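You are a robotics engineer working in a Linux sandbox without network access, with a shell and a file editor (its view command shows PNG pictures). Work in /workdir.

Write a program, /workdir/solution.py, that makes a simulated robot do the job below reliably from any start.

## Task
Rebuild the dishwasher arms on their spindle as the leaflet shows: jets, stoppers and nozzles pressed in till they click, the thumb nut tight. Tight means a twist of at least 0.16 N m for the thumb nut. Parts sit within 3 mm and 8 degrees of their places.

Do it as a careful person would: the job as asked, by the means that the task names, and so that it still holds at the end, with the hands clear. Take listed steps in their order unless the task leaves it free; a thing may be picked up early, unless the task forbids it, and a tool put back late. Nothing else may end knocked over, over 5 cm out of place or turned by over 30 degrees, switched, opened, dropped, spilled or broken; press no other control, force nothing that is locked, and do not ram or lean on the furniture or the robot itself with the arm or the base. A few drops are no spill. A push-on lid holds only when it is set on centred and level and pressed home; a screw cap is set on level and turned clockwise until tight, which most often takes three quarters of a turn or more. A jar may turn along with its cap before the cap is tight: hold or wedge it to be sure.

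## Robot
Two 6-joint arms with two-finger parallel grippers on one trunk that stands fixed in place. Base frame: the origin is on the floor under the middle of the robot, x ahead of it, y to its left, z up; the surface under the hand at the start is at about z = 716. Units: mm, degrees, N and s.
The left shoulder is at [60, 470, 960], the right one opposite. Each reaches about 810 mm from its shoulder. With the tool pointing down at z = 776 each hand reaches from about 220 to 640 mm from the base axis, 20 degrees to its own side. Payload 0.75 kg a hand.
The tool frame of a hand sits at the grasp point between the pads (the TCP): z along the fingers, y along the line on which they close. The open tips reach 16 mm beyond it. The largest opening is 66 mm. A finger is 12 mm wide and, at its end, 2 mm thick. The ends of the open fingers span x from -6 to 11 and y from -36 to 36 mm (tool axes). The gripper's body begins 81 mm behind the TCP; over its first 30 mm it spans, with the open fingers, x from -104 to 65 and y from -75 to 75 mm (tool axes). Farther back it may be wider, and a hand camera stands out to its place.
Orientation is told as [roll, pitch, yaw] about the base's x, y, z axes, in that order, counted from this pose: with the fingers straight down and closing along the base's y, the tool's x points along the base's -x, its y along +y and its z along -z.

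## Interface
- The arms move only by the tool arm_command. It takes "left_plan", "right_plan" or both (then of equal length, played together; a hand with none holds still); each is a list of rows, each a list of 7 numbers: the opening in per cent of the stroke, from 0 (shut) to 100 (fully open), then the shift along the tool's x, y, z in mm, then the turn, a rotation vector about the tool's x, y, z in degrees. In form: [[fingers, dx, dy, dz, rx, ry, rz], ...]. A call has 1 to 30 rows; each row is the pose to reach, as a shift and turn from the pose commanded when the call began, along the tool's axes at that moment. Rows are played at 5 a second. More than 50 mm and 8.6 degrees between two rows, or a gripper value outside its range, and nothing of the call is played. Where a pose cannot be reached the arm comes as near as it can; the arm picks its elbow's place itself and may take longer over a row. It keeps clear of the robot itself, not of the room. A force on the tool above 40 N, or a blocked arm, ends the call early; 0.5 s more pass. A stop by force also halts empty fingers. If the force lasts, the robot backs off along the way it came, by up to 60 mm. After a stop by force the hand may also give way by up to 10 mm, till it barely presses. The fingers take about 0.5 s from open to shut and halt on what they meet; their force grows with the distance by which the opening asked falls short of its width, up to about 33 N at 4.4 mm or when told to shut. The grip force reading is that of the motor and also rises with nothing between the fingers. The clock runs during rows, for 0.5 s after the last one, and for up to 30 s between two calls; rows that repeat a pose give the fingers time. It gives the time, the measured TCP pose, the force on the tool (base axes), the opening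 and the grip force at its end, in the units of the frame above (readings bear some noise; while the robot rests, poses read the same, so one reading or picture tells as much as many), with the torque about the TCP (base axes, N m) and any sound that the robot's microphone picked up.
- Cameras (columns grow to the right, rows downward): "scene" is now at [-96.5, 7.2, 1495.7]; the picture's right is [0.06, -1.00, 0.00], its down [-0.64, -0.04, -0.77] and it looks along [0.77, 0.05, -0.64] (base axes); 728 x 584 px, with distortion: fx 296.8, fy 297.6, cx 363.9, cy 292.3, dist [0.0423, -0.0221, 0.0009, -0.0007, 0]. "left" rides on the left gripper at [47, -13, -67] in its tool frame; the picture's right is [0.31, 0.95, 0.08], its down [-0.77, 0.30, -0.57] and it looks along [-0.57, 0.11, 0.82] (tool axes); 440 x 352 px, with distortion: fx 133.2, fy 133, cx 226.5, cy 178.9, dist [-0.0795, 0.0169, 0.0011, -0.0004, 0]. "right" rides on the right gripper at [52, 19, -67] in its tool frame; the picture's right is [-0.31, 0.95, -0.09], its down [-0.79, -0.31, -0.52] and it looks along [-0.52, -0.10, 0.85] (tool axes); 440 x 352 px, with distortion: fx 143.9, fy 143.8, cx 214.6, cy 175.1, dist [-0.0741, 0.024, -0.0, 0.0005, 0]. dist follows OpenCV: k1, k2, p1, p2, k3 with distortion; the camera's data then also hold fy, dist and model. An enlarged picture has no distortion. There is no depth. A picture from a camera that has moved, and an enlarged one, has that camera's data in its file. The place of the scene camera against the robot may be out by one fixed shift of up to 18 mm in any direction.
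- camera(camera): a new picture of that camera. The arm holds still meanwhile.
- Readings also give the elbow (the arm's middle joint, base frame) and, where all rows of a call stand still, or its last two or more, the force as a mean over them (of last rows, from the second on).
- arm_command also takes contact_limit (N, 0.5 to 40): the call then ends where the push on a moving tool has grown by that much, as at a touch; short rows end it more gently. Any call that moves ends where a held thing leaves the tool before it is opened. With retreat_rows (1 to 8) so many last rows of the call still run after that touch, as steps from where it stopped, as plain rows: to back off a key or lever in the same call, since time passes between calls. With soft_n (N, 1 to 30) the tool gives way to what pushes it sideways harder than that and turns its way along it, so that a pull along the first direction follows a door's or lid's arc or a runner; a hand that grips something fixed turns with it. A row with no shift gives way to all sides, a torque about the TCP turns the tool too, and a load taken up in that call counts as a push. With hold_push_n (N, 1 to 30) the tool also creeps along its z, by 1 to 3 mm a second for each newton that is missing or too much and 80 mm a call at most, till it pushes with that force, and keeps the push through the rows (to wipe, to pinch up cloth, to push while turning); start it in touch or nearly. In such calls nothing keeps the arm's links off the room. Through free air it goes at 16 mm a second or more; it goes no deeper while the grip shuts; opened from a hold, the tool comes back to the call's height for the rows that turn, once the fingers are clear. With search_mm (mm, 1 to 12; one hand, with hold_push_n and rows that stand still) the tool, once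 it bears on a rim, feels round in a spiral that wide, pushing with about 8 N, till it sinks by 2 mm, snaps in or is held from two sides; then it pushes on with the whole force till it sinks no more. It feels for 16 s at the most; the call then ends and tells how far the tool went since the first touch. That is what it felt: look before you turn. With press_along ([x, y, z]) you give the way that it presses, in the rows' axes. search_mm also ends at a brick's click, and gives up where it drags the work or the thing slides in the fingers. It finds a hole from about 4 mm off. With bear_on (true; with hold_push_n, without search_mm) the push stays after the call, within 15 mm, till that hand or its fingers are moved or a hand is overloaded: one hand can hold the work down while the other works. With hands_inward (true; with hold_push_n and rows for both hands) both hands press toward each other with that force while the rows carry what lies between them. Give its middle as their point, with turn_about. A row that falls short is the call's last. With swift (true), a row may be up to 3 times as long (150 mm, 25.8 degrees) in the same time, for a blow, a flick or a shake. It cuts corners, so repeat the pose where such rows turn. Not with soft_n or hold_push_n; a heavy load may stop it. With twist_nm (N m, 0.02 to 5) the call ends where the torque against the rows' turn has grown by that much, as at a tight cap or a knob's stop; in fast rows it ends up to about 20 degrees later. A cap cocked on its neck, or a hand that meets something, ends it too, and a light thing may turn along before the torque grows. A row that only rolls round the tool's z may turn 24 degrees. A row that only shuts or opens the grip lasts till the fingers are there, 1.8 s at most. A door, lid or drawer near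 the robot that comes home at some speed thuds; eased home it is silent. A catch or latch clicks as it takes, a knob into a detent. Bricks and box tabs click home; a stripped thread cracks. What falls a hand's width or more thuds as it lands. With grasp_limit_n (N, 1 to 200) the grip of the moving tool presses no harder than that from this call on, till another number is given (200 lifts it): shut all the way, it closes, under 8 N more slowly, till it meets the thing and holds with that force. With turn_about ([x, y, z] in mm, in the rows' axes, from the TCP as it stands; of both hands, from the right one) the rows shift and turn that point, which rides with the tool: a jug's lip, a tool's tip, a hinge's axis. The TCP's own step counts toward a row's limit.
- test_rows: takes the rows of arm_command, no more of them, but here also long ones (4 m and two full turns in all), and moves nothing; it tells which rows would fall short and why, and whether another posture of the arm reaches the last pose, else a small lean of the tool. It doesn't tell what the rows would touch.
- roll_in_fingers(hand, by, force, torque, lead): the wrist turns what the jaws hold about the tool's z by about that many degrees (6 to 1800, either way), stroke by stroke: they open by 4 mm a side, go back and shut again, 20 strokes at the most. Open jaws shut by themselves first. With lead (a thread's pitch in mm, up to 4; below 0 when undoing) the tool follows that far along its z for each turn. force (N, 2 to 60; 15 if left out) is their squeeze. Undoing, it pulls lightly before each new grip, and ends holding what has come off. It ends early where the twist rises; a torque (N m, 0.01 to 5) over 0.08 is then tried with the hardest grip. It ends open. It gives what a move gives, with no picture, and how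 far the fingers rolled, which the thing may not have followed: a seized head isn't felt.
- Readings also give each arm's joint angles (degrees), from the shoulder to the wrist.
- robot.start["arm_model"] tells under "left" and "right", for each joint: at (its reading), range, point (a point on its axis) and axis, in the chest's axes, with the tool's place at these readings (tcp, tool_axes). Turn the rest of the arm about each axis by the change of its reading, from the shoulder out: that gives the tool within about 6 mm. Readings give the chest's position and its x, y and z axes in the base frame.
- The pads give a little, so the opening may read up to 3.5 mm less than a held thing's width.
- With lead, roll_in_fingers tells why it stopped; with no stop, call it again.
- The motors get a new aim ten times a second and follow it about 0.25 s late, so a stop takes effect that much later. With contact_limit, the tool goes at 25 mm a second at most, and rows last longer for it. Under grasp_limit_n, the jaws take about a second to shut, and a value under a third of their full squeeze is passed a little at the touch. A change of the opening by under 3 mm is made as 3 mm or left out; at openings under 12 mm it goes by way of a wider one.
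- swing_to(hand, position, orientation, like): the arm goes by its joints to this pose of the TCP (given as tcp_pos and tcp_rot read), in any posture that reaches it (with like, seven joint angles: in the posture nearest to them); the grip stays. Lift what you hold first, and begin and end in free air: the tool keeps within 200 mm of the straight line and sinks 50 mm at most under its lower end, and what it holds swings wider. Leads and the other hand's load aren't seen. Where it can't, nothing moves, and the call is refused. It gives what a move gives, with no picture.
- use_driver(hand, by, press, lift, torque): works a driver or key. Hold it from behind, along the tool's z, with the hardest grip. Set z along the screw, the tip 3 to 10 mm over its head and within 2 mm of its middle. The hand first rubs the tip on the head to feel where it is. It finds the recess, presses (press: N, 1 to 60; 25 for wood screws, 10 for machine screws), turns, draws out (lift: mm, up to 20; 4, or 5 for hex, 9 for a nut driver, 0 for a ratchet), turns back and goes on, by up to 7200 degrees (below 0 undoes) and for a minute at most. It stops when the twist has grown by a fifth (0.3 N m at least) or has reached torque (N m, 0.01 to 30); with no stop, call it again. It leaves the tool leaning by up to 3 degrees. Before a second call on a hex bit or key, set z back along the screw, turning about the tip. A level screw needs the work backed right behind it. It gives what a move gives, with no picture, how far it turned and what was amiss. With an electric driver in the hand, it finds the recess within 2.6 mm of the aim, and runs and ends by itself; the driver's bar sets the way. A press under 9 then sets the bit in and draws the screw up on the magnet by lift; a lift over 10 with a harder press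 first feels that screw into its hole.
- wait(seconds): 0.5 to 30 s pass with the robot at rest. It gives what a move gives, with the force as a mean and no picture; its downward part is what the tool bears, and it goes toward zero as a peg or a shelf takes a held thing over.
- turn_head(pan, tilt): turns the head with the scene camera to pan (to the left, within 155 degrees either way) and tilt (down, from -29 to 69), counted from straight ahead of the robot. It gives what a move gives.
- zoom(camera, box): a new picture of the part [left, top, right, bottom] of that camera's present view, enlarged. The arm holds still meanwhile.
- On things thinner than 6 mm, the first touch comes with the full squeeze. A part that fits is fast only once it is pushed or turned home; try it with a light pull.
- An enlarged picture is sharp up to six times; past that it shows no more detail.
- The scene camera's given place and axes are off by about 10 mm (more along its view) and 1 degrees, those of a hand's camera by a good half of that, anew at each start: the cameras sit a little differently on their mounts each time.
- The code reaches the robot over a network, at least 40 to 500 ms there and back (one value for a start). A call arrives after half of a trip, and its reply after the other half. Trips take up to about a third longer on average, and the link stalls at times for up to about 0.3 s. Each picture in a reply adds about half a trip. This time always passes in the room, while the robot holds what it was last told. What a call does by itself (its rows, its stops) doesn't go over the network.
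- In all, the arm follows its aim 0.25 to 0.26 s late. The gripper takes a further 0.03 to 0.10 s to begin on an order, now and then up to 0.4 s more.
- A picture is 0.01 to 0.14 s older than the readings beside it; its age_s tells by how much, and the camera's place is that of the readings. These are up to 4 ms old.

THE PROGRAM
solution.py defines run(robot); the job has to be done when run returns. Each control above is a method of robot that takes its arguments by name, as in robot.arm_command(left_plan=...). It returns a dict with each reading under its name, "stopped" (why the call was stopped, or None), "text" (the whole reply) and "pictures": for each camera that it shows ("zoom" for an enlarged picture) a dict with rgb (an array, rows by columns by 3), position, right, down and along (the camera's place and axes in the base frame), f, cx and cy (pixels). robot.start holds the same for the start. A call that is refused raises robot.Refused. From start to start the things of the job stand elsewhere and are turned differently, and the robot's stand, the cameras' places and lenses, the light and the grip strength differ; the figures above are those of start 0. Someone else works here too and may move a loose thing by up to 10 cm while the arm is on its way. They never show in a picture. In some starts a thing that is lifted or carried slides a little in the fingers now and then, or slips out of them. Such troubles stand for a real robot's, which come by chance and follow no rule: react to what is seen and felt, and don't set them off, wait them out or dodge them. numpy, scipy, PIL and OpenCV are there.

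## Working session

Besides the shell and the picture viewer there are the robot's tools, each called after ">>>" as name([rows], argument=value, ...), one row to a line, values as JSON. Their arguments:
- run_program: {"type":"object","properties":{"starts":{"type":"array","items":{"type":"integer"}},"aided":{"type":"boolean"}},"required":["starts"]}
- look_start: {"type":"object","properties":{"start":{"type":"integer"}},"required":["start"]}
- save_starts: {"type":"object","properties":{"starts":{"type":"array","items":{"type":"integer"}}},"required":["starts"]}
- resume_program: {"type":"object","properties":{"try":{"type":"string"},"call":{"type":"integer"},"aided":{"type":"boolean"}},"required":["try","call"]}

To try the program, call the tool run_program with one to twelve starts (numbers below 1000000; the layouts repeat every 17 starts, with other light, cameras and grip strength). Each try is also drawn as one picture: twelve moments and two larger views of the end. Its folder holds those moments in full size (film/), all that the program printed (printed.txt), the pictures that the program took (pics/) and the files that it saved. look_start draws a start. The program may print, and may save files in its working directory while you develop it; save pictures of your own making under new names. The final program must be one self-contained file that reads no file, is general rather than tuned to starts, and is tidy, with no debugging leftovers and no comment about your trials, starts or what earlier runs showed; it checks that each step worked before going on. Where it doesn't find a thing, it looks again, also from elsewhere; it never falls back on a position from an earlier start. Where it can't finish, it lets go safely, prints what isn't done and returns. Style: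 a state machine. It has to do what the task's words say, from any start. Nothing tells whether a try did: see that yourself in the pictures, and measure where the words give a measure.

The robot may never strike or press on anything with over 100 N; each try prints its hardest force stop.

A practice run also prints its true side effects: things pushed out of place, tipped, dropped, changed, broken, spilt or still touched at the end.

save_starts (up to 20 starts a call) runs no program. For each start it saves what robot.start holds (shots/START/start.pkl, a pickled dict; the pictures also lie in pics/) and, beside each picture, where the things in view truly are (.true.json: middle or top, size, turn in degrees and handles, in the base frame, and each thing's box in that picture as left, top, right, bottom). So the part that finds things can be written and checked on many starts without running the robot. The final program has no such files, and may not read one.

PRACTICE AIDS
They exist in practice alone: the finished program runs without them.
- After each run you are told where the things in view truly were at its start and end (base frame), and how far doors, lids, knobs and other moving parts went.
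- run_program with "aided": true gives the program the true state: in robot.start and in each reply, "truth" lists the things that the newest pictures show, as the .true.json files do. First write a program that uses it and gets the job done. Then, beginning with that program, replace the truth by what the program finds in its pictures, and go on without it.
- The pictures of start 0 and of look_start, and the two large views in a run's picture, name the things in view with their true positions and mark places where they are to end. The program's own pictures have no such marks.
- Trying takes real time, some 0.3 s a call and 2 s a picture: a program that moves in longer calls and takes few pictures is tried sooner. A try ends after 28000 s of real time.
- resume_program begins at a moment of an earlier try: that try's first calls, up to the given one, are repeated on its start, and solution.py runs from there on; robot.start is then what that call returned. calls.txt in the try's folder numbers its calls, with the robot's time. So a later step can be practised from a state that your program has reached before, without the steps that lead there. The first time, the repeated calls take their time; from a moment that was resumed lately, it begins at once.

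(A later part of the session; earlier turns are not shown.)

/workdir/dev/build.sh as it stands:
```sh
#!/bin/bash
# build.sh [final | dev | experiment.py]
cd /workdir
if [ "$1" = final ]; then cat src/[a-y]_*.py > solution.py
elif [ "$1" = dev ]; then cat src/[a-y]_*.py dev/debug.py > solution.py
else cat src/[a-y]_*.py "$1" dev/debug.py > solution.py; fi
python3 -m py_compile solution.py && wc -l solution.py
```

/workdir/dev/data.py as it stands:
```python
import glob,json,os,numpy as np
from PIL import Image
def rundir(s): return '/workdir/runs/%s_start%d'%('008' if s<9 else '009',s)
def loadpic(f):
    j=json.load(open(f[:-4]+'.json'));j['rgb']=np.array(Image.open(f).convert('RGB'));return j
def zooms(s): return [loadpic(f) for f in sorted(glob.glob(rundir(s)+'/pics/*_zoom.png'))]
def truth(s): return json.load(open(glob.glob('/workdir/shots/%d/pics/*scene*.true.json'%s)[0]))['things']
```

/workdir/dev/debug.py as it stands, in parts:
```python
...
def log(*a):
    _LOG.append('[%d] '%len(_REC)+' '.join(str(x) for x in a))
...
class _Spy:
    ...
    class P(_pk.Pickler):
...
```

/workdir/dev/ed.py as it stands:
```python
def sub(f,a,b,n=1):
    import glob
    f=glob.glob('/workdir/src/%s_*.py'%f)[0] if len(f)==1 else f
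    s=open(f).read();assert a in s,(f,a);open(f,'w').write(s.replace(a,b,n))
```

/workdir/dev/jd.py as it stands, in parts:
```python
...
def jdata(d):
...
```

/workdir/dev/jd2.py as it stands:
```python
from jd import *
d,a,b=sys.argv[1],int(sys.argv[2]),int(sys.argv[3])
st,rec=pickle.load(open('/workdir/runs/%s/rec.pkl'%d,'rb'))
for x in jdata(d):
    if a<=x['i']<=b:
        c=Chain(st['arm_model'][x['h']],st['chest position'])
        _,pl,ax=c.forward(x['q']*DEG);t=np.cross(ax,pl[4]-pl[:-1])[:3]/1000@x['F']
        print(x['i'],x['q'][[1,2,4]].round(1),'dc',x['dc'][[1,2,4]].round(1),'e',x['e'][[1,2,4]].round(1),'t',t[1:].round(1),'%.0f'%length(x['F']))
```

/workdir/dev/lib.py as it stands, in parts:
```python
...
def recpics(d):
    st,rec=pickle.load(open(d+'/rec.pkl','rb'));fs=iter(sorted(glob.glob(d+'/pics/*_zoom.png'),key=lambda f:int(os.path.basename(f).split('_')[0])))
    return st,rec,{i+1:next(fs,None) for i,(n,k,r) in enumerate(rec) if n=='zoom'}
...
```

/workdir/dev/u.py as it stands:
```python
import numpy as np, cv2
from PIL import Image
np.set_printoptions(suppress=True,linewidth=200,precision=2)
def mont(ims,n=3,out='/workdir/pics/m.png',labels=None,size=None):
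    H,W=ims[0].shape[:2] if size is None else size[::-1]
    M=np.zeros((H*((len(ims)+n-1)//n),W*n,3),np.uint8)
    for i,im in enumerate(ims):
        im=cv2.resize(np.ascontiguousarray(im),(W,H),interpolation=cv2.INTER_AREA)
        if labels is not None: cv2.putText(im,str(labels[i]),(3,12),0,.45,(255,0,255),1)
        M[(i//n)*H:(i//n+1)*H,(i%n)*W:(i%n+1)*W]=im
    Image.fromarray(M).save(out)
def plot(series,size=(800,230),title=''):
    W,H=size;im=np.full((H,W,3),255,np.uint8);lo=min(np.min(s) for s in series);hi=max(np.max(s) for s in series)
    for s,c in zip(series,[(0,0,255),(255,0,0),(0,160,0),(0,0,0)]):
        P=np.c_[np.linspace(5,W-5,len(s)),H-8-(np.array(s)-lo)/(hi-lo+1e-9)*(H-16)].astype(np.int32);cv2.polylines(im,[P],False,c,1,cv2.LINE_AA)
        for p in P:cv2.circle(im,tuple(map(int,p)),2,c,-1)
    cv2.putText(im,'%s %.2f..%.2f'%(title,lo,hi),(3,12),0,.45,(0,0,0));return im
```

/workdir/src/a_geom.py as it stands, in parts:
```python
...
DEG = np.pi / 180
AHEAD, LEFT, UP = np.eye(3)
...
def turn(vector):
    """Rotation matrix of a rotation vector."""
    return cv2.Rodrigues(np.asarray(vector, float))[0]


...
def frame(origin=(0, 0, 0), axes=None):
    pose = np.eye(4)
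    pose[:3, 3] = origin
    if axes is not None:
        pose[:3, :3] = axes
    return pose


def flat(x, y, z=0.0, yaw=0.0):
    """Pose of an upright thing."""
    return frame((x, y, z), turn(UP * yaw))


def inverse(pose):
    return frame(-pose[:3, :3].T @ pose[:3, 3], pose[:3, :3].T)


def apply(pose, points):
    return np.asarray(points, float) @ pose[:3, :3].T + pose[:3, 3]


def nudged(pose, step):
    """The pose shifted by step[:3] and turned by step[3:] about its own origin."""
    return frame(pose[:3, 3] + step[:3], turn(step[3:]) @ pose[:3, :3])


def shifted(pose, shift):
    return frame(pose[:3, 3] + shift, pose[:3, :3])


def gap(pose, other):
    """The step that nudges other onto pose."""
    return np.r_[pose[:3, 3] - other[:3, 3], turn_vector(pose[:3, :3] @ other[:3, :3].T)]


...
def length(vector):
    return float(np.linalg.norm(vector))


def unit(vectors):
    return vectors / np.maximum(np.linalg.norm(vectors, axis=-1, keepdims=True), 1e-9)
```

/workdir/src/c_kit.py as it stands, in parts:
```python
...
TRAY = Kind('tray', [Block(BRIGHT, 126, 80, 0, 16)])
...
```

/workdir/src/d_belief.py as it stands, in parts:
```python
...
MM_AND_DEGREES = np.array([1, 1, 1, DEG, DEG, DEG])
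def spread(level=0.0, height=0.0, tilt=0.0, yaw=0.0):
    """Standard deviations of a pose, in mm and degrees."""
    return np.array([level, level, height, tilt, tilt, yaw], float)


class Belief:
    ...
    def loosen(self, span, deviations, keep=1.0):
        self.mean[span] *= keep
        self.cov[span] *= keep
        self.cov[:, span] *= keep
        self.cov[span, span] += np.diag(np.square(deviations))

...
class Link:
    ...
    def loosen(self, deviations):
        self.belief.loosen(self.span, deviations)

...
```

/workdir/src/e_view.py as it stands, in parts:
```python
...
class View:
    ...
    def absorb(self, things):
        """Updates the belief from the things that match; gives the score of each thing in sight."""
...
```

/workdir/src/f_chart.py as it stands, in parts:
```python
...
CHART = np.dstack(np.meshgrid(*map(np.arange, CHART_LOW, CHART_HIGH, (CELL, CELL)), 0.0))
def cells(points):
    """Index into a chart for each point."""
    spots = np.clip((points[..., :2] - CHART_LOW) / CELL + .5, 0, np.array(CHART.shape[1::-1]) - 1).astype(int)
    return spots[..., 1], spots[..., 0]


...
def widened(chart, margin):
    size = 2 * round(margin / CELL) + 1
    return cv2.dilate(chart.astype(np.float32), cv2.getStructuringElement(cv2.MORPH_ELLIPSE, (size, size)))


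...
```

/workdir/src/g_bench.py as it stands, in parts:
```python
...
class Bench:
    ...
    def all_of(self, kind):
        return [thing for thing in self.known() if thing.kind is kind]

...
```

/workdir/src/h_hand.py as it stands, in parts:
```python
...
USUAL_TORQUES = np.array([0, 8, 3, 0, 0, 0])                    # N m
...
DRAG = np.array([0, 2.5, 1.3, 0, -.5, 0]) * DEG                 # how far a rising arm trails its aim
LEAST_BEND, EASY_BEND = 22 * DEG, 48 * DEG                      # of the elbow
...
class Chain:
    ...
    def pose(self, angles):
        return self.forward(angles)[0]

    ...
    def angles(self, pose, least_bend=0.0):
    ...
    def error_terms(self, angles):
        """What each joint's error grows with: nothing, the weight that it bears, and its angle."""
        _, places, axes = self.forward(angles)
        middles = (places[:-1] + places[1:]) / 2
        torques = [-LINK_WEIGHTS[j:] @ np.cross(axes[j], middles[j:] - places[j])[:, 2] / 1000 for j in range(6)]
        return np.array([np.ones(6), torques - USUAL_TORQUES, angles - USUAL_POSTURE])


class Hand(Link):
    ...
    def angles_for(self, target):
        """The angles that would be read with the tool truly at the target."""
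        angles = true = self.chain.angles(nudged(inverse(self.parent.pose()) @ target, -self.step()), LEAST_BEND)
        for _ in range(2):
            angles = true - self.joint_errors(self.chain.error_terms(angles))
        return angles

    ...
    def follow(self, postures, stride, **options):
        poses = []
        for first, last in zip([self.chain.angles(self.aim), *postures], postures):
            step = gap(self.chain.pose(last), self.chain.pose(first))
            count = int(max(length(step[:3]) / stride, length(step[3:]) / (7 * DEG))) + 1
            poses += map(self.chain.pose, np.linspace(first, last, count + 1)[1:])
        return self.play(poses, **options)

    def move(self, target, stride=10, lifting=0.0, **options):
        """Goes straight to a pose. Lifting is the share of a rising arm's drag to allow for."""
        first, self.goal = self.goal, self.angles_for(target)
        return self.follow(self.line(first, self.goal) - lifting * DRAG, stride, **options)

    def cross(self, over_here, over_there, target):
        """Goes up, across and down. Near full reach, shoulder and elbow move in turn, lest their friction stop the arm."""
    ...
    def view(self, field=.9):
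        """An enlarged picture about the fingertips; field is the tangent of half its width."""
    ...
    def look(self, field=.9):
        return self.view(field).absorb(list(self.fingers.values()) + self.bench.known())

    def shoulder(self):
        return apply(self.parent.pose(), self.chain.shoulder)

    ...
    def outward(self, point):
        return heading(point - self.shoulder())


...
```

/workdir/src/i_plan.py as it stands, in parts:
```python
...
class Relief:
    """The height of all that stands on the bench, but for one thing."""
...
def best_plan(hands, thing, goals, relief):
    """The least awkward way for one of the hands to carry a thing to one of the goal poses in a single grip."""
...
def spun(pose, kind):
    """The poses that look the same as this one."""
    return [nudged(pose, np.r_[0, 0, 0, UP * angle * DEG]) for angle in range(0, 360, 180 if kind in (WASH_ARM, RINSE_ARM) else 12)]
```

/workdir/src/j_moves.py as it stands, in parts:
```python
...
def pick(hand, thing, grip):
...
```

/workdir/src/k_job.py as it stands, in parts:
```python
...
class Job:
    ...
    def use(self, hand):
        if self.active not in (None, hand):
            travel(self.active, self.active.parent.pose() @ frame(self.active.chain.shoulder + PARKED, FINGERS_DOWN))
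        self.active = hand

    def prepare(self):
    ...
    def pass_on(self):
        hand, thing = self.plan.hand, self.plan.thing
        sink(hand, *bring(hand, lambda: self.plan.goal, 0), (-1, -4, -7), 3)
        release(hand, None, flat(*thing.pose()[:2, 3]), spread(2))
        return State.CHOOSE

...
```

```bash
cd /workdir && grep 'STATE\|TROUBLE\|PLAN' runs/017_start9/log.txt | tail -12 | tr '\n' ';'; echo; dev/lg 017_start9 148 180 'stage [1249]'; dev/lg 017_start9 189 196 'stage'; cd dev; python3 jd2.py 017_start0 103 118
```

```text
[178] STATE choose 179.5;[178] PLAN jet (95, 0, 10) 0.0502001992468415 right;[178] STATE fetch 179.5;[181] TROUBLE the jet is not where it was;[181] STATE recover None;[191] STATE choose None;[191] PLAN jet (95, 0, 10) 5.98646419816633 right;[191] STATE fetch None;[205] TROUBLE the fingers missed the jet;[205] STATE recover 208.3;[216] STATE choose None;[216] PLAN jet (95, 0, 10) inf None;
[148] see tray:100 jet:95 stop:91 stop:100 nozz:92 nozz:100 cam [-0. -0. -0.1 -0.1 -0. 0.]
[149] r 1 [44 2 -2 8] -> [341.4 -532.6 766.2] F [6 0 7] w 29.0 
[150] see tray:100 jet:91 stop:89 nozz:90 nozz:83 cam [-0.1 0.1 0.2 -0. -0. -0.]
[151] r 1 [44 0 -1 7] -> [340.7 -534.1 759.4] F [6 0 7] w 29.0 
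[152] see tray:100 jet:85 stop:86 nozz:94 nozz:79 cam [0.1 0. -0.1 -0. 0. -0.]
[152] stage 3 miss [-0.9 -0.6 0.4] after look [-1. -0.7 0.1]
[153] r 1 [44 0 -1 9] -> [340.0 -534.9 751.9] F [6 0 6] w 29.0 
[153] final [-1.1 -0.93 1.52]
[154] r 2 [0 0 0 0] -> [339.7 -534.8 750.6] F [6 -1 4] w 16.2 
[155] see tray:100 jet:94 stop:75 stop:83 nozz:74 nozz:35 cam [0.1 0.2 -0.2 -0.1 -0. -0.]
[155] held [1.01 0.11 27.26] [-0. -0. -1.]
[156] r 4 [0 -14 3 -47] -> [345.3 -534.8 785.2] F [-4 0 -12] w 16.2 
[156] STATE press 161.8
[157] r 10 [0 25 239 -59] -> [394.7 -304.9 862.6] F [-3 -3 3] w 16.2 
[158] r 2 [0 3 -5 12] -> [394.6 -305.5 851.3] F [3 2 5] w 16.2 
[159] see spin:12 wash:30 rins:100 tray:0 spac:100 jet:75 stop:1 stop:0 cam [0. 0.3 0.2 -0.1 0.1 0.]
[160] r 2 [0 6 -7 17] -> [391.1 -313.5 834.4] F [3 2 5] w 16.2 
[161] see spin:15 wash:32 rins:100 tray:0 spac:100 jet:76 stop:0 stop:3 cam [0.1 0. 0. 0. 0.1 -0.]
[162] r 2 [0 3 -3 11] -> [389.3 -318.3 822.6] F [3 2 5] w 16.2 
[163] see spin:8 wash:31 rins:100 tray:0 spac:100 jet:76 stop:0 cam [-0. 0.1 0.2 -0.1 0. -0.1]
[164] r 1 [0 2 -2 8] -> [387.5 -320.3 815.3] F [4 2 4] w 16.2 
[165] see spin:8 wash:36 rins:100 tray:0 spac:100 jet:80 stop:0 cam [0.1 0. 0.1 0. 0.1 0.]
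[166] r 1 [0 1 -1 6] -> [387.9 -321.4 809.9] F [4 2 6] w 16.2 
[167] see spin:7 wash:35 rins:100 tray:0 spac:100 jet:74 stop:0 cam [0.1 0. 0.1 0. 0. 0.]
[167] stage 3 miss [0.9 -0.1 1.1] after look [0.7 0.1 1.1]
[167] held [1.1 0.19 27.19] [0. -0. -1.]
[168] r 1 [0 1 0 4] -> [389.4 -322.2 807.4] F [4 1 14] w 16.2 
[168] sink 9 [2.7 -0.2 11.7] 7.699999999999999
[169] r 1 [0 1 0 3] -> [390.9 -322.4 806.6] F [4 0 19] w 16.2 
[169] sink 6 [4.4 -0.2 11.] 12.200000000000001
[170] r 1 [0 1 0 3] -> [391.5 -322.8 806.0] F [10 0 22] w 16.2 
[170] sink 3 [5.2 -0.4 10.4] 15.299999999999999
[171] r 1 [0 1 1 3] -> [391.8 -323.0 805.5] F [10 0 27] w 16.5 
[171] sink 0 [5.6 -0.5 10.] 20.4
[172] r 1 [0 1 1 3] -> [392.0 -323.2 805.3] F [10 1 29] w 16.5 
[172] sink -3 [6. -0.5 9.8] 22.9
[173] r 1 [0 2 1 3] -> [392.4 -323.4 804.7] F [10 -1 35] w 16.2 
[173] sink -6 [6.5 -0.6 9.3] 28.300000000000004
[175] r 3 [0 -17 -5 -23] -> [393.0 -322.9 806.2] F [-8 -4 1] w 16.2 
[176] r 2 [44 0 0 0] -> [393.0 -323.6 806.4] F [-5 -5 3] w 29.0 
[177] see spin:6 wash:43 rins:100 tray:0 jet:3 stop:0 cam [-0.1 -0. 0.3 0. 0.1 -0.]
[178] r 4 [44 -9 2 -46] -> [398.1 -320.9 840.1] F [-3 -1 -10] w 29.4 
[178] STATE choose 179.5
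[178] PLAN jet (95 0 10) 0.0502001992468415 right
[178] lean 0.0
[178] STATE fetch 179.5
[179] r 7 [44 84 -155 32] -> [394.3 -491.4 817.4] F [4 -1 6] w 29.4 {'heard': 'thud thud thud'}
[180] r 2 [44 3 -5 12] -> [389.9 -495.1 803.7] F [4 0 6] w 29.4 
[191] see spin:7 wash:8 rins:100 tray:0 spac:100 jet:0 jet:16 stop:1 stop:1 nozz:0 nozz:0 cam [0. -0. 0. 0. 0. 0.]
[191] see spin:56 wash:20 rins:100 tray:91 jet:100 jet:92 jet:96 jet:92 jet:15 nozz:95 cam [-0. 0.4 -0.1 -0. -0. -0.]
[191] see tray:100 thum:100 jet:100 jet:96 jet:100 nozz:95 cam [0.1 0.3 -0.1 -0. 0. -0.]
[191] see spin:100 wash:21 rins:99 tray:0 spac:100 jet:0 jet:15 stop:0 stop:0 cam [0. -0.1 0. 0. 0. -0.]
[191] see spin:54 wash:23 rins:95 cam [0. -0.1 0. 0. 0. 0.]
[191] see tray:100 thum:100 thum:100 cam [0. 0.1 -0. -0. 0. -0.]
[191] see tray:78 cam [0. 0.3 -0. -0. -0. -0.]
[191] see tray:72 cam [-0. 0. -0. -0. -0. -0.]
[191] see tray:7 cam [0. 0. 0. 0. 0. 0.]
[191] STATE choose None
[191] PLAN jet (95 0 10) 5.98646419816633 right
[191] lean 19.999999999999993
[191] STATE fetch None
[192] r 20 [44 -38 330 117] -> [353.7 -144.8 907.2] F [-9 -13 0] w 29.4 
[193] r 14 [44 -157 -65 92] -> [377.3 19.7 805.0] F [-12 -24 4] w 29.4 
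[194] r 2 [44 0 4 13] -> [378.9 19.5 794.6] F [3 8 5] w 29.4 
[195] see wash:1 tray:87 jet:100 jet:95 jet:76 nozz:87 cam [-0.1 -0. 0. 0.1 -0.2 -0.]
[196] r 2 [44 -1 7 12] -> [375.1 13.2 775.7] F [9 21 -1] w 28.7 
103 [-29.1  25.5  81.4] dc [  4.1 -18.7  10.2] e [-0.8  0.1 -0.3] t [-2.   1.3] 34
104 [-15.   29.4  64.3] dc [ 14.5   3.6 -17. ] e [-0.4 -0.1 -0.2] t [-2.6 -1.9] 9
105 [-13.4  29.3  63.9] dc [ 1.6 -1.  -0.2] e [-0.4 -1.  -0. ] t [-2.6  1.1] 31
107 [-12.   28.1  63.9] dc [ 1.3 -1.2  0.1] e [-0.4 -1.   0.1] t [-3.   0.9] 33
109 [-11.1  27.3  63.5] dc [ 0.8  0.5 -0.9] e [-0.6  0.3 -0.4] t [-2.9 -1.5] 5
111 [-11.   29.2  61.8] dc [ 0.3  1.3 -1.2] e [-0.3 -0.3  0.1] t [-2.1 -1.8] 11
113 [-10.7  29.7  61.1] dc [ 0.4  0.5 -0.7] e [-0.3 -0.3  0. ] t [-2.8 -2. ] 9
115 [-8.7 30.  59.9] dc [ 2.  -0.7 -1. ] e [-0.2 -1.3  0.2] t [-2.8  0.5] 25
116 [-8.6 29.9 59.9] dc [0. 0. 0.] e [-0.3 -1.1  0.3] t [-2.  -1.1] 4
```

```bash
cd /workdir/dev && cat > pic.py <<'EOF'
from lib import *
st,rec,f=recpics('/workdir/runs/'+sys.argv[1]);n=list(map(int,sys.argv[2:]))
mont([np.array(Image.open(f[i]).convert('RGB')) for i in n],min(len(n),3),labels=n,size=(440,352) if len(n)>2 else (660,528))
EOF
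python3 pic.py 017_start1 154 158 177 && echo ok
```

```text
Traceback (most recent call last):
  File "/workdir/dev/pic.py", line 3, in <module>
    mont([np.array(Image.open(f[i]).convert('RGB')) for i in n],min(len(n),3),labels=n,size=(440,352) if len(n)>2 else (660,528))
                              ~^^^
KeyError: 177
```

View /workdir/pics/m.png

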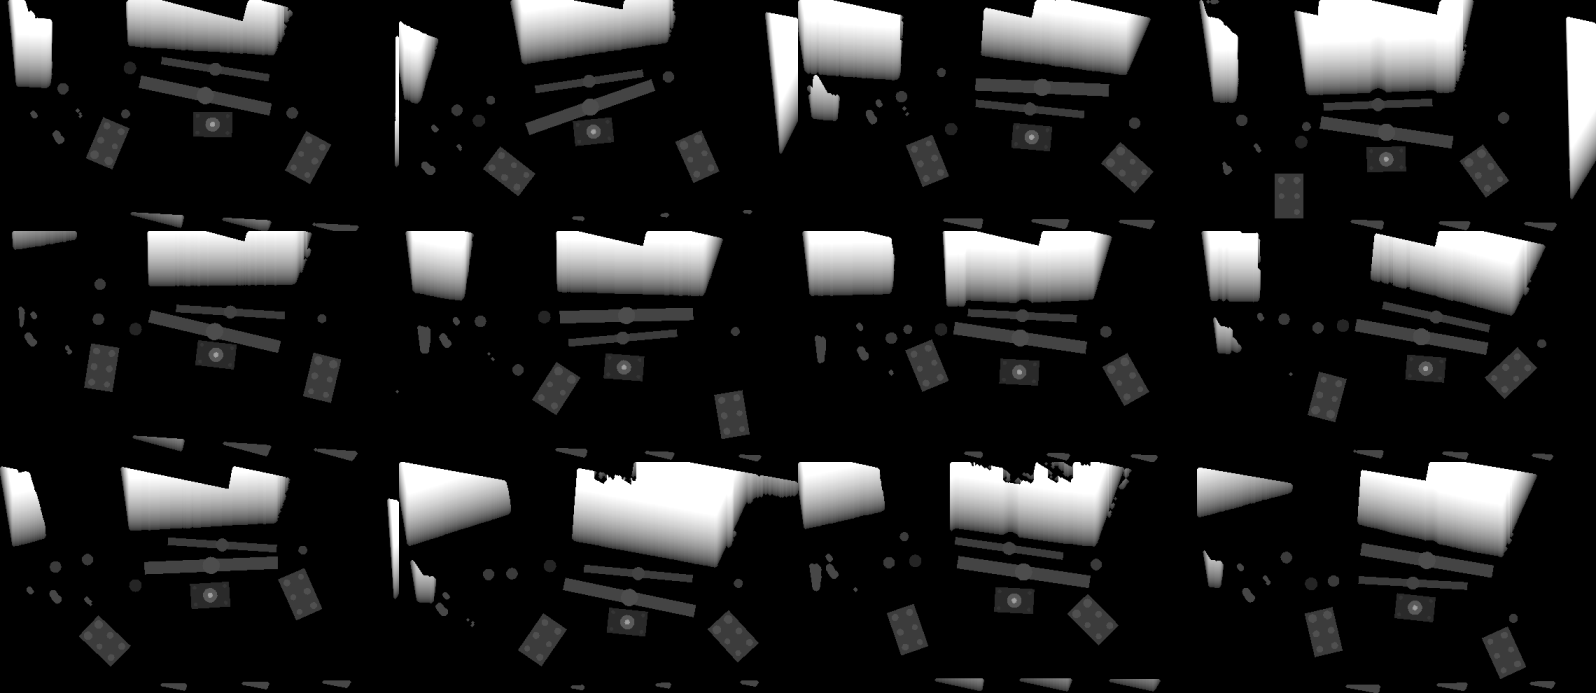

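```bash
cd /workdir/dev && rm -f ../pics/m.png; python3 pic.py 017_start1 154 158 166 && echo ok
```

```text
ok
```

View /workdir/pics/m.png

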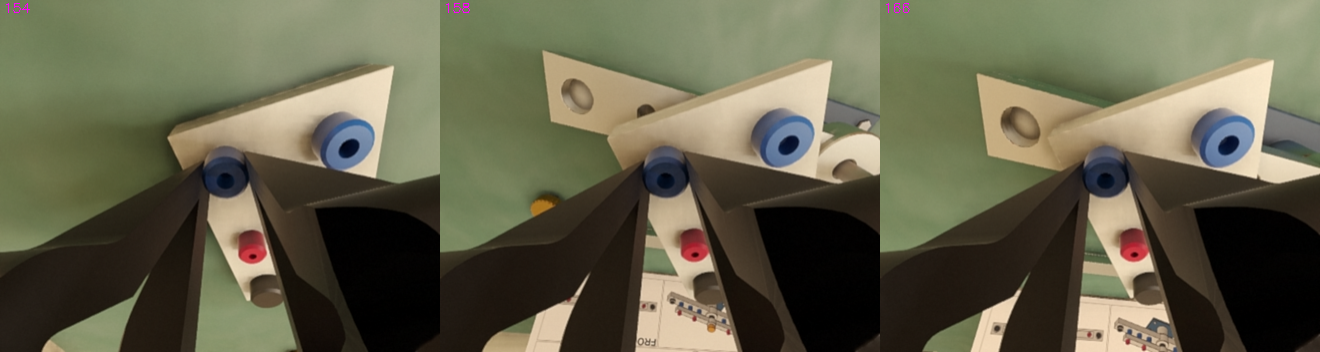

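```bash
cd /workdir && cat > dev/x4.py <<'EOF'
def run(robot):
    global rise
    job=Job(robot);job.prepare();b=job.bench;real=rise;k=int(robot.start['right_tcp_pos'][0]*10)
    def tray_state(hand,tray):
        m,c=b.belief.mean.copy(),b.belief.cov.copy();P=tray.pose();v=hand.view();m,c=b.belief.mean.copy(),b.belief.cov.copy()
        tray.loosen(spread(3,5,3,3));sc=v.absorb([tray]);g=gap(tray.pose(),P)/MM_AND_DEGREES
        out=apply(inverse(tray.pose()),hand.held.pose()[:3,3])[2]-6;b.belief.mean,b.belief.cov=m,c
        return sc.get(tray,0),g,out
    for hand in job.hands:
        job.use(hand);tray=min(b.all_of(TRAY),key=lambda t:length(t.pose()[:3,3]-hand.shoulder()))
        for n,thing in enumerate([t for t in b.small if t.parent is tray]):
            rel=Relief(b,thing);free=widened(rel.heights,42)==0
            spots=[p for p in CHART[::8,::8].reshape(-1,3) if p[0]>265 and free[cells(p)] and 330<length((p-hand.shoulder())[:2])<500 and abs(p[1]+110)<420]
            spot=min(spots,key=lambda p:length(p-tray.pose()[:3,3]))
            job.plan=best_plan([hand],thing,spun(frame(spot),thing.kind),rel)
            rise=lambda h,z:None;pick(hand,thing,job.plan.grip);rise=real
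            for attempt in range(4):
                k+=1;name='ABCD'[k%4];T=hand.pose();P=frame(apply(thing.pose(),UP*5));to=unit((tray.pose()[:3,3]-P[:3,3])*[1,1,0]);ax=np.cross(UP,to)
                def at(z,tw,tilt):return hand.angles_for(nudged(P,np.r_[UP*z,ax*tilt*DEG])@flat(0,0,0,tw*DEG)@inverse(P)@T)
                tw=12*(name in'BD');tl=3*(name in'CD')
                hand.follow([at(0,0,tl)-DRAG*.85],12);res=[]
                for zs in(np.arange(1,7),np.arange(7,17)):
                    hand.follow([at(z,tw*(-1)**z*(z<zs[-1]),tl)-DRAG for z in zs],10)
                    sc,g,out=tray_state(hand,tray);res.append('z %.0f out %.1f sc %.1f g %s'%(thing.pose()[2,3]-6,out,sc,g.round(0).astype(int)))
                hand.goal=at(16,0,tl);ok=out>10
                log('RES',name,thing.kind.name,thing.local[:2,3],'OK ' if ok else 'HUNG',*res)
                if ok:break
                hand.move(T,3)
            else:return
            tray.loosen(spread(3,0,0,3));hand.look();rise(hand,15);job.pass_on()
EOF
dev/build.sh dev/x4.py
```

```text
1391 solution.py
```

>>> run_program(starts=[1,9], aided=true)

```text
start 1: the program ran to its end; ended at 95 s after 68 calls; force stops 0; side effects: none; picture: runs/018_start1/film.png
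truly, at the start (base frame, mm): thrust washer middle [511.0, 231.0, 723.0], turned -70.0 degrees; wash arm middle [538.0, -88.0, 733.0], turned -73.0 degrees; spacer bush middle [569.0, 195.0, 728.0], turned -101.0 degrees; rinse arm middle [612.0, -88.0, 730.0], turned -84.0 degrees; wash jet middle [317.0, 130.0, 737.0], turned -48.0 degrees; wash jet middle [336.0, -385.0, 737.0], turned 130.0 degrees; wash jet middle [346.0, 164.0, 737.0], turned -126.0 degrees; wash jet middle [352.0, -426.0, 737.0], turned -171.0 degrees; wash jet middle [375.0, 198.0, 737.0], turned 43.0 degrees; wash jet middle [409.0, 170.0, 737.0], turned -74.0 degrees; clean-out stopper middle [419.0, -352.0, 737.0], turned -22.0 degrees; clean-out stopper middle [435.0, -392.0, 737.0], turned 76.0 degrees; rinse nozzle middle [351.0, 101.0, 737.0], turned 58.0 degrees; rinse nozzle middle [380.0, 136.0, 737.0], turned 24.0 degrees; rinse nozzle middle [377.0, -368.0, 737.0], turned -78.0 degrees; rinse nozzle middle [394.0, -409.0, 737.0], turned -51.0 degrees
truly, at the end (base frame, mm): thrust washer middle [511.0, 231.0, 723.0], turned -70.0 degrees; wash arm middle [538.0, -88.0, 733.0], turned -73.0 degrees; spacer bush middle [569.0, 195.0, 728.0], turned -101.0 degrees; rinse arm middle [612.0, -88.0, 730.0], turned -84.0 degrees; wash jet middle [317.0, 130.0, 737.0], turned -48.0 degrees; wash jet middle [358.0, -307.0, 737.0], turned 141.0 degrees; wash jet middle [346.0, 164.0, 737.0], turned -126.0 degrees; wash jet middle [383.0, -343.0, 737.0], turned -159.0 degrees; wash jet middle [375.0, 198.0, 737.0], turned 43.0 degrees; wash jet middle [409.0, 170.0, 737.0], turned -74.0 degrees; clean-out stopper middle [431.0, -255.0, 737.0], turned -8.0 degrees; clean-out stopper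 middle [456.0, -290.0, 737.0], turned 89.0 degrees; rinse nozzle middle [351.0, 101.0, 737.0], turned 58.0 degrees; rinse nozzle middle [380.0, 136.0, 737.0], turned 24.0 degrees; rinse nozzle middle [394.0, -280.0, 737.0], turned -65.0 degrees; rinse nozzle middle [420.0, -316.0, 737.0], turned -37.0 degrees
))
                                                                                    ~~~~~^^^^^^^^^^^^^
  File "solution.py", line 1133, in sight
    raise Trouble(f'the {thing.kind.name} is not where it was')
<run_path>.Trouble: the jet is not where it was

start 9: the program ran to its end; ended at 77 s after 59 calls; force stops 0; side effects: arm nozzle rack is still touched; arm jet1 is still touched; picture: runs/018_start9/film.png
truly, at the start (base frame, mm): thrust washer middle [572.0, 31.0, 720.0], turned -99.0 degrees; wash arm middle [476.0, -194.0, 730.0], turned -103.0 degrees; spacer bush middle [508.0, -506.0, 725.0], turned -67.0 degrees; rinse arm middle [543.0, -221.0, 727.0], turned -97.0 degrees; wash jet middle [371.0, -504.0, 735.0], turned -48.0 degrees; wash jet middle [311.0, 66.0, 734.0], turned 91.0 degrees; wash jet middle [374.0, 75.0, 734.0], turned 36.0 degrees; wash jet middle [337.0, -533.0, 734.0], turned 29.0 degrees; wash jet middle [410.0, 49.0, 734.0], turned -1.0 degrees; wash jet middle [384.0, 13.0, 734.0], turned -85.0 degrees; clean-out stopper middle [377.0, -441.0, 734.0], turned -55.0 degrees; clean-out stopper middle [405.0, -474.0, 734.0], turned 82.0 degrees; rinse nozzle middle [309.0, -500.0, 734.0], turned -146.0 degrees; rinse nozzle middle [348.0, 40.0, 734.0], turned 58.0 degrees; rinse nozzle middle [343.0, -470.0, 734.0], turned -15.0 degrees; rinse nozzle middle [337.0, 102.0, 734.0], turned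 69.0 degrees
truly, at the end (base frame, mm): thrust washer middle [572.0, 31.0, 720.0], turned -99.0 degrees; wash arm middle [476.0, -194.0, 730.0], turned -103.0 degrees; spacer bush middle [508.0, -506.0, 725.0], turned -67.0 degrees; rinse arm middle [543.0, -221.0, 727.0], turned -97.0 degrees; wash jet middle [464.0, -432.0, 740.0], turned -42.0 degrees; wash jet middle [311.0, 66.0, 734.0], turned 91.0 degrees; wash jet middle [374.0, 75.0, 734.0], turned 36.0 degrees; wash jet middle [426.0, -457.0, 739.0], turned 19.0 degrees; wash jet middle [410.0, 49.0, 734.0], turned -1.0 degrees; wash jet middle [384.0, 13.0, 734.0], turned -85.0 degrees; clean-out stopper middle [479.0, -374.0, 752.0], turned -62.0 degrees; clean-out stopper middle [502.0, -408.0, 739.0], turned 73.0 degrees; rinse nozzle middle [404.0, -423.0, 752.0], turned -34.0 degrees; rinse nozzle middle [348.0, 40.0, 734.0], turned 58.0 degrees; rinse nozzle middle [441.0, -398.0, 752.0], turned -20.0 degrees; rinse nozzle middle [337.0, 102.0, 734.0], turned 69.0 degrees
                                                                                       ~~~~~^^^^^^^^^^^^^
  File "solution.py", line 1133, in sight
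    raise Trouble(f'the {thing.kind.name} is not where it was')
<run_path>.Trouble: the jet is not where it was
```

```bash
cd /workdir; grep -h 'RES\|TROUBLE\|heard' runs/018*/log.txt | sed 's/  */ /g' | cut -c1-170
```

```text
[47] RES C jet [2.62 0.07] OK z 10 out 0.8 sc 0.9 g [2 2 7 0 3 1] z 20 out 10.8 sc 0.9 g [ 4 4 10 1 -1 1]
[68] TROUBLE the jet is not where it was
[46] RES C jet [1.87 0. ] OK z 11 out 0.4 sc 1.0 g [ 12 2 9 -2 -2 -12] z 21 out 22.5 sc 0.6 g [ 5 1 -4 -7 -1 -12]
[59] TROUBLE the jet is not where it was
```

```bash
cd /workdir/dev && python3 - <<'EOF'
from lib import *
for d in('018_start1','018_start9'):
    st,rec=pickle.load(open('/workdir/runs/%s/rec.pkl'%d,'rb'))
    for i in range(38,50):
        n,k,r=rec[i]
        if n=='zoom':print(i+1,[(t['name'][-4:],t['centre'][2],t['tilt']) for t in r['truth'] if t['centre'][1]<-330 and t['size'][2]==22])
EOF
./lg 018_start1 38 49 stage; grep -n ' 0. \| w 1[0-9]' ../runs/010_start0/log.txt | grep 'w 16' | head -3 | cut -c1-200;  grep -B3 -m1 'w 16' ../runs/010_start0/log.txt | cut -c1-200
```

```text
39 [(' jet', 737.0, 0), (' jet', 737.0, 0), ('pper', 737.0, 0), ('pper', 737.0, 0), ('zzle', 737.0, 0), ('zzle', 737.0, 0)]
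42 [(' jet', 737.0, 0), (' jet', 737.0, 0), ('pper', 737.0, 0), ('pper', 737.0, 0), ('zzle', 737.0, 0), ('zzle', 737.0, 0)]
45 [(' jet', 747.0, 4), (' jet', 746.0, 5), ('pper', 740.0, 5), ('pper', 739.0, 5), ('zzle', 744.0, 5), ('zzle', 742.0, 5)]
47 [(' jet', 757.0, 4), (' jet', 755.0, 5), ('pper', 750.0, 5), ('pper', 749.0, 5), ('zzle', 753.0, 5), ('zzle', 752.0, 5)]
48 [(' jet', 757.0, 4), (' jet', 755.0, 5), ('pper', 750.0, 5), ('pper', 749.0, 5), ('zzle', 753.0, 5), ('zzle', 752.0, 5)]
41 [(' jet', 735.0, 0), (' jet', 734.0, 0), ('pper', 734.0, 0), ('pper', 734.0, 0), ('zzle', 734.0, 0), ('zzle', 734.0, 0)]
44 [(' jet', 745.0, 3), (' jet', 744.0, 3), ('pper', 743.0, 3), ('pper', 746.0, 3), ('zzle', 742.0, 1), ('zzle', 742.0, 3)]
46 [(' jet', 756.0, 3), (' jet', 754.0, 4), ('pper', 754.0, 4), ('pper', 757.0, 4), ('zzle', 751.0, 4), ('zzle', 753.0, 4)]
47 [(' jet', 756.0, 3), (' jet', 754.0, 4), ('pper', 754.0, 4), ('pper', 757.0, 4), ('zzle', 752.0, 4), ('zzle', 753.0, 4)]
[38] r 1 [44 2 0 6] -> [339.5 -382.5 762.0] F [3 2 6] w 29.0 
[39] see tray:100 jet:86 jet:92 stop:100 stop:100 nozz:90 cam [-0.2 -0.1 0.1 0. 0. 0.]
[40] r 1 [44 0 0 9] -> [340.0 -383.1 752.4] F [4 3 6] w 29.0 
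[40] final [0.57 -0.62 -0.42]
[41] r 2 [0 0 0 0] -> [339.4 -383.0 751.7] F [-1 0 6] w 16.1 
[42] see tray:100 jet:84 jet:98 stop:100 stop:100 nozz:92 cam [-0.1 -0. -0.1 0. 0. -0.]
[42] held [2.62 0.07 26.43] [0. 0. -1.]
[43] r 2 [0 -17 -1 -14] -> [346.8 -380.8 758.3] F [-6 -2 -4] w 16.1 
[44] r 6 [0 -2 0 -9] -> [347.1 -381.3 761.7] F [-2 0 -12] w 16.4 
[45] see tray:90 cam [-0.1 -0. -0.1 -0. -0. -0.]
[46] r 10 [0 1 0 -10] -> [347.1 -381.4 771.8] F [-2 0 -12] w 16.4 
[47] see tray:88 cam [-0.1 -0. -0.1 -0. 0. -0.]
[47] RES C jet [2.62 0.07] OK z 10 out 0.8 sc 0.9 g [2 2 7 0 3 1] z 20 out 10.8 sc 0.9 g [4 4 10 1 -1 1]
[48] see tray:71 jet:86 jet:0 stop:20 stop:26 nozz:0 cam [-0.1 -0.1 -0. -0. 0. -0.]
[49] r 2 [0 -5 0 -20] -> [351.9 -380.0 791.3] F [-2 -1 -11] w 16.4 
[49] STATE pass_on 77.2
208:[57] arm_ r 2 [0. 0. 0. 0. 0. 0. 0.]  -> [455.4, -432.3, 750.2] F [0.1, 0.8, 3.2] w 16.5 t 80.2  {'left_mean force': [2.29, 0.68, -8.37], 'right_mean force': [-7.22, 0.03, 4.24], "right joints all
212:[59] arm_ r 6 [  0.   -1.1  -3.6 -50.    0.4   0.    0.4]  -> [448.5, -434.0, 785.8] F [-1.6, 0.2, -9.4] w 16.5 t 82.2  {"right joints allow a turn about the tool's z of": [170.0, -170.0]}
216:[61] arm_ r 19 [  0.   45.9 279.2 -29.1   0.5  -3.3 -39.3]  -> [369.0, -167.9, 812.2] F [-10.0, -11.6, 1.9] w 16.5 t 86.8  {"right joints allow a turn about the tool's z of": [170.0, -170.0]}
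[56]    see finger:0.93 finger:1.00 cam [ 0. -0.  0. -0.  0.  0.]
[56]    see tray:1.00 jet:1.00 jet:0.87 nozzle:0.89 cam [-0.09  0.35 -0.19  0.03  0.02 -0.06]
[56] z 0 err [ 1.6   0.88 -0.12  0.28 -0.39 -0.28] after look [ 1.59  0.92 -0.24  0.32 -0.4  -0.48]
[57] arm_ r 2 [0. 0. 0. 0. 0. 0. 0.]  -> [455.4, -432.3, 750.2] F [0.1, 0.8, 3.2] w 16.5 t 80.2  {'left_mean force': [2.29, 0.68, -8.37], 'right_mean force': [-7.22, 0.03, 4.24], "right joints allow a
```

```bash
cd /workdir/dev && python3 - <<'EOF'
from jd import *
for d in('011_start1','011_start2','015_start3','017_start0','017_start1','017_start9'):
    D=[x for x in jdata(d) if not 46<x['w']<47];o=[]
    for j in(0,1,2,4):
        for sg in(-1,1):
            X=np.array([(x['g'][j],x['e'][j]) for x in D if sg*x['dq'][j]>(1 if j else .3) and x['n']<=7 and (j!=1 or sg>0 or x['e'][1]<-1)])
            if len(X)<3:o.append('-');continue
            if j==1:p=np.polyfit(X[:,0]-8,X[:,1],1);o.append('j%d%+d: %.2f%+.2f*(g-8) [g %.1f..%.1f]'%(j,sg,p[1],p[0],X[:,0].min(),X[:,0].max()))
            else:o.append('j%d%+d: %.2f'%(j,sg,np.median(X[:,1])))
    print(d,*o,sep=' | ')
EOF
```

```text
011_start1 | j0-1: -0.16 | j0+1: 0.17 | j1-1: -2.85-0.29*(g-8) [g 3.5..8.4] | j1+1: -0.11-0.08*(g-8) [g 4.6..8.7] | j2-1: -1.32 | j2+1: 0.05 | j4-1: -0.20 | j4+1: 0.43
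011_start2 | j0-1: -0.20 | j0+1: 0.21 | j1-1: -2.96-0.30*(g-8) [g 3.5..8.4] | j1+1: -0.04-0.07*(g-8) [g 4.6..8.7] | j2-1: -1.57 | j2+1: 0.01 | j4-1: -0.23 | j4+1: 0.45
015_start3 | j0-1: -0.14 | j0+1: 0.24 | j1-1: -2.83-0.20*(g-8) [g 3.8..8.4] | j1+1: -0.14-0.10*(g-8) [g 4.2..9.0] | j2-1: -0.46 | j2+1: 0.02 | j4-1: -0.16 | j4+1: 0.03
017_start0 | j0-1: -0.19 | - | j1-1: -2.69-0.62*(g-8) [g 8.2..9.6] | j1+1: -0.24-0.12*(g-8) [g 5.5..9.7] | j2-1: -0.64 | j2+1: -0.17 | j4-1: -0.20 | j4+1: 0.06
017_start1 | j0-1: -0.14 | - | j1-1: -2.88-0.27*(g-8) [g 4.6..8.6] | j1+1: -0.17-0.08*(g-8) [g 4.7..9.2] | j2-1: -0.60 | j2+1: 0.09 | j4-1: -0.20 | j4+1: -0.03
017_start9 | j0-1: -0.23 | - | j1-1: -2.74-0.23*(g-8) [g 4.5..9.5] | j1+1: -0.34-0.05*(g-8) [g 4.3..9.5] | j2-1: -0.46 | j2+1: 0.28 | j4-1: -0.29 | j4+1: 0.41
```

```bash
cd /workdir/dev && python3 - <<'EOF'
from ed import sub
sub('h','''DRAG = np.array([0, 2.5, 1.3, 0, -.5, 0]) * DEG                 # how far a rising arm trails its aim
''','')
sub('h','''    def line(self''','''    def drag(self, angles):
        """How far the joints of a rising arm trail their aims: the more, the more weight the shoulder bears."""
        torque = (self.chain.error_terms(angles)[1] + USUAL_TORQUES)[1] + (.55 * self.held.kind.weight if self.held else 0)
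        return np.array([0, .6 + .28 * torque, .65 + 3 * max(1 - angles[2] / EASY_BEND, 0), 0, -.4, 0]) * DEG

    def line(self''')
sub('h','lifting * DRAG','lifting * self.drag(self.goal)')
sub('h','''        postures = [*(self.line(self.goal, up) - DRAG)]
        if fold.any():
            postures += [up + fold[0] - DRAG, up + fold[0], up + fold[1]]
        postures += [*(self.line(up + fold[1], across + unfold[1]) - DRAG)]
        if unfold.any():
            postures += [across + unfold[0] - DRAG, across + unfold[0]]
''','''
        def rising(*postures):
            return [angles - self.drag(angles) for angles in postures]

        postures = rising(*self.line(self.goal, up))
        if fold.any():
            postures += rising(up + fold[0]) + [up + fold[0], up + fold[1]]
        postures += rising(*self.line(up + fold[1], across + unfold[1]))
        if unfold.any():
            postures += rising(across + unfold[0]) + [across + unfold[0]]
''')
sub('c','grip=(0, 0)):','grip=(0, 0), weight=0.0):')
sub('c','self.grip = name, solids, width, grip','self.grip, self.weight = name, solids, width, grip, weight')
sub('c','48, (0, 26))','48, (0, 26), weight=4.5)')
sub('c','36, (0, 20))','36, (0, 20), weight=2)')
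EOF
cd ..; cat > dev/x4.py <<'EOF'
def run(robot):
    global rise
    job=Job(robot);job.prepare();b=job.bench;real=rise;k=int(robot.start['right_tcp_pos'][0]*10)
    def state(hand):
        hand.view();r=_REC[-1][2];p=hand.reading[:3,3]
        T=sorted([t for t in r['truth'] if t['size'][2]==22 and length((t['centre']-p)[:2])<108],key=lambda t:length((t['centre']-p)[:2]))
        return np.array([t['centre']+[t['tilt']] for t in T])
    for hand in job.hands:
        job.use(hand);tray=min(b.all_of(TRAY),key=lambda t:length(t.pose()[:3,3]-hand.shoulder()))
        for n,thing in enumerate(sorted([t for t in b.small if t.parent is tray],key=lambda t:length(t.pose()[:3,3]-hand.shoulder()))[:5]):
            rel=Relief(b,thing);free=widened(rel.heights,32)==0
            spots=[p for p in CHART[::8,::8].reshape(-1,3) if p[0]>265 and free[cells(p)] and 300<length((p-hand.shoulder())[:2])<520 and abs(p[1]+110)<420 and length(p-tray.pose()[:3,3])>165]
            spot=min(spots,key=lambda p:length(p-tray.pose()[:3,3]));seat=thing.local[:2,3]
            job.plan=best_plan([hand],thing,spun(frame(spot),thing.kind),rel)
            rise=lambda h,z:None;pick(hand,thing,job.plan.grip);rise=real;s0=state(hand);z0=s0[0,2];T=hand.pose();P=frame(apply(thing.pose(),UP*5))
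            for attempt in range(5):
                k+=1;name='ABEFT'[k%5];to=unit((tray.pose()[:3,3]-P[:3,3])*[1,1,0]);ax=turn(UP*hand.outward(P[:3,3]))[:,1]
                def at(z,tw=0,tilt=0,d=1):
                    q=hand.angles_for(nudged(P,np.r_[UP*z,ax*tilt*DEG])@inverse(P)@T@flat(0,0,0,tw*DEG));return q-d*hand.drag(q)
                tw={'B':10,'T':25}.get(name,0);tl=2*(name=='F')
                hand.follow([at(0,d=.7)],12);res=[]
                if name=='E':
                    hand.follow([at(22)],49);s=state(hand);res.append(s[:,2]-z0)
                else:
                  for zs in(np.arange(-2,6),np.arange(6,17)):
                    hand.follow([at(z,tw*(-1.)**z*(z<zs[-1]),tl*(-1.)**z*(z<zs[-1])) for z in zs],10)
                    s=state(hand);res.append(s[:,2]-z0)
                hand.goal=at(16,d=0);ok=s[1:,2].max()-z0<2
                log('RES',name,thing.kind.name,seat,'OK ' if ok else 'HUNG',*res,'drift',(s[0]-s0[0])[[0,1,3]],(s[1]-s0[1])[:2])
                if ok:break
                hand.move(shifted(T,UP*2),4)
            else:return
            tray.loosen(spread(3,0,0,3));hand.look();rise(hand,15);job.pass_on()
EOF
dev/build.sh dev/x4.py
```

```text
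1402 solution.py
```

>>> run_program(starts=[1,9], aided=true)

```text
start 1: the program ran to its end; ended at 143 s after 77 calls; force stops 0; side effects: arm jet2 is still touched; picture: runs/019_start1/film.png
truly, at the start (base frame, mm): thrust washer middle [511.0, 231.0, 723.0], turned -70.0 degrees; wash arm middle [538.0, -88.0, 733.0], turned -73.0 degrees; spacer bush middle [569.0, 195.0, 728.0], turned -101.0 degrees; rinse arm middle [612.0, -88.0, 730.0], turned -84.0 degrees; wash jet middle [317.0, 130.0, 737.0], turned -48.0 degrees; wash jet middle [336.0, -385.0, 737.0], turned 130.0 degrees; wash jet middle [346.0, 164.0, 737.0], turned -126.0 degrees; wash jet middle [352.0, -426.0, 737.0], turned -171.0 degrees; wash jet middle [375.0, 198.0, 737.0], turned 43.0 degrees; wash jet middle [409.0, 170.0, 737.0], turned -74.0 degrees; clean-out stopper middle [419.0, -352.0, 737.0], turned -22.0 degrees; clean-out stopper middle [435.0, -392.0, 737.0], turned 76.0 degrees; rinse nozzle middle [351.0, 101.0, 737.0], turned 58.0 degrees; rinse nozzle middle [380.0, 136.0, 737.0], turned 24.0 degrees; rinse nozzle middle [377.0, -368.0, 737.0], turned -78.0 degrees; rinse nozzle middle [394.0, -409.0, 737.0], turned -51.0 degrees
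truly, at the end (base frame, mm): thrust washer middle [511.0, 231.0, 723.0], turned -70.0 degrees; wash arm middle [538.0, -88.0, 733.0], turned -73.0 degrees; spacer bush middle [569.0, 195.0, 728.0], turned -101.0 degrees; rinse arm middle [612.0, -88.0, 730.0], turned -84.0 degrees; wash jet middle [317.0, 130.0, 737.0], turned -48.0 degrees; wash jet middle [337.0, -385.0, 740.0], turned 129.0 degrees; wash jet middle [346.0, 164.0, 737.0], turned -126.0 degrees; wash jet middle [355.0, -426.0, 738.0], turned -171.0 degrees; wash jet middle [375.0, 198.0, 737.0], turned 43.0 degrees; wash jet middle [409.0, 170.0, 737.0], turned -74.0 degrees; clean-out stopper middle [419.0, -349.0, 737.0], turned -20.0 degrees; clean-out stopper middle [436.0, -389.0, 737.0], turned 78.0 degrees; rinse nozzle middle [351.0, 101.0, 737.0], turned 58.0 degrees; rinse nozzle middle [380.0, 136.0, 737.0], turned 24.0 degrees; rinse nozzle middle [377.0, -367.0, 738.0], turned -76.0 degrees; rinse nozzle middle [395.0, -407.0, 738.0], turned -49.0 degrees

start 9: the program ran to its end; ended at 187 s after 151 calls; force stops 0; side effects: arm jet4 is still touched; picture: runs/019_start9/film.png
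truly, at the start (base frame, mm): thrust washer middle [572.0, 31.0, 720.0], turned -99.0 degrees; wash arm middle [476.0, -194.0, 730.0], turned -103.0 degrees; spacer bush middle [508.0, -506.0, 725.0], turned -67.0 degrees; rinse arm middle [543.0, -221.0, 727.0], turned -97.0 degrees; wash jet middle [371.0, -504.0, 735.0], turned -48.0 degrees; wash jet middle [311.0, 66.0, 734.0], turned 91.0 degrees; wash jet middle [374.0, 75.0, 734.0], turned 36.0 degrees; wash jet middle [337.0, -533.0, 734.0], turned 29.0 degrees; wash jet middle [410.0, 49.0, 734.0], turned -1.0 degrees; wash jet middle [384.0, 13.0, 734.0], turned -85.0 degrees; clean-out stopper middle [377.0, -441.0, 734.0], turned -55.0 degrees; clean-out stopper middle [405.0, -474.0, 734.0], turned 82.0 degrees; rinse nozzle middle [309.0, -500.0, 734.0], turned -146.0 degrees; rinse nozzle middle [348.0, 40.0, 734.0], turned 58.0 degrees; rinse nozzle middle [343.0, -470.0, 734.0], turned -15.0 degrees; rinse nozzle middle [337.0, 102.0, 734.0], turned 69.0 degrees
truly, at the end (base frame, mm): thrust washer middle [572.0, 31.0, 720.0], turned -99.0 degrees; wash arm middle [476.0, -194.0, 730.0], turned -103.0 degrees; spacer bush middle [508.0, -506.0, 725.0], turned -67.0 degrees; rinse arm middle [543.0, -221.0, 727.0], turned -97.0 degrees; wash jet middle [369.0, -503.0, 735.0], turned -31.0 degrees; wash jet middle [311.0, 66.0, 734.0], turned 91.0 degrees; wash jet middle [374.0, 75.0, 734.0], turned 36.0 degrees; wash jet middle [336.0, -534.0, 737.0], turned 28.0 degrees; wash jet middle [410.0, 49.0, 734.0], turned -1.0 degrees; wash jet middle [384.0, 13.0, 734.0], turned -85.0 degrees; clean-out stopper middle [371.0, -441.0, 735.0], turned -18.0 degrees; clean-out stopper middle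 [401.0, -473.0, 735.0], turned 111.0 degrees; rinse nozzle middle [341.0, -322.0, 728.0], turned -117.0 degrees; rinse nozzle middle [348.0, 40.0, 734.0], turned 58.0 degrees; rinse nozzle middle [387.0, -323.0, 728.0], turned 14.0 degrees; rinse nozzle middle [337.0, 102.0, 734.0], turned 69.0 degrees
```

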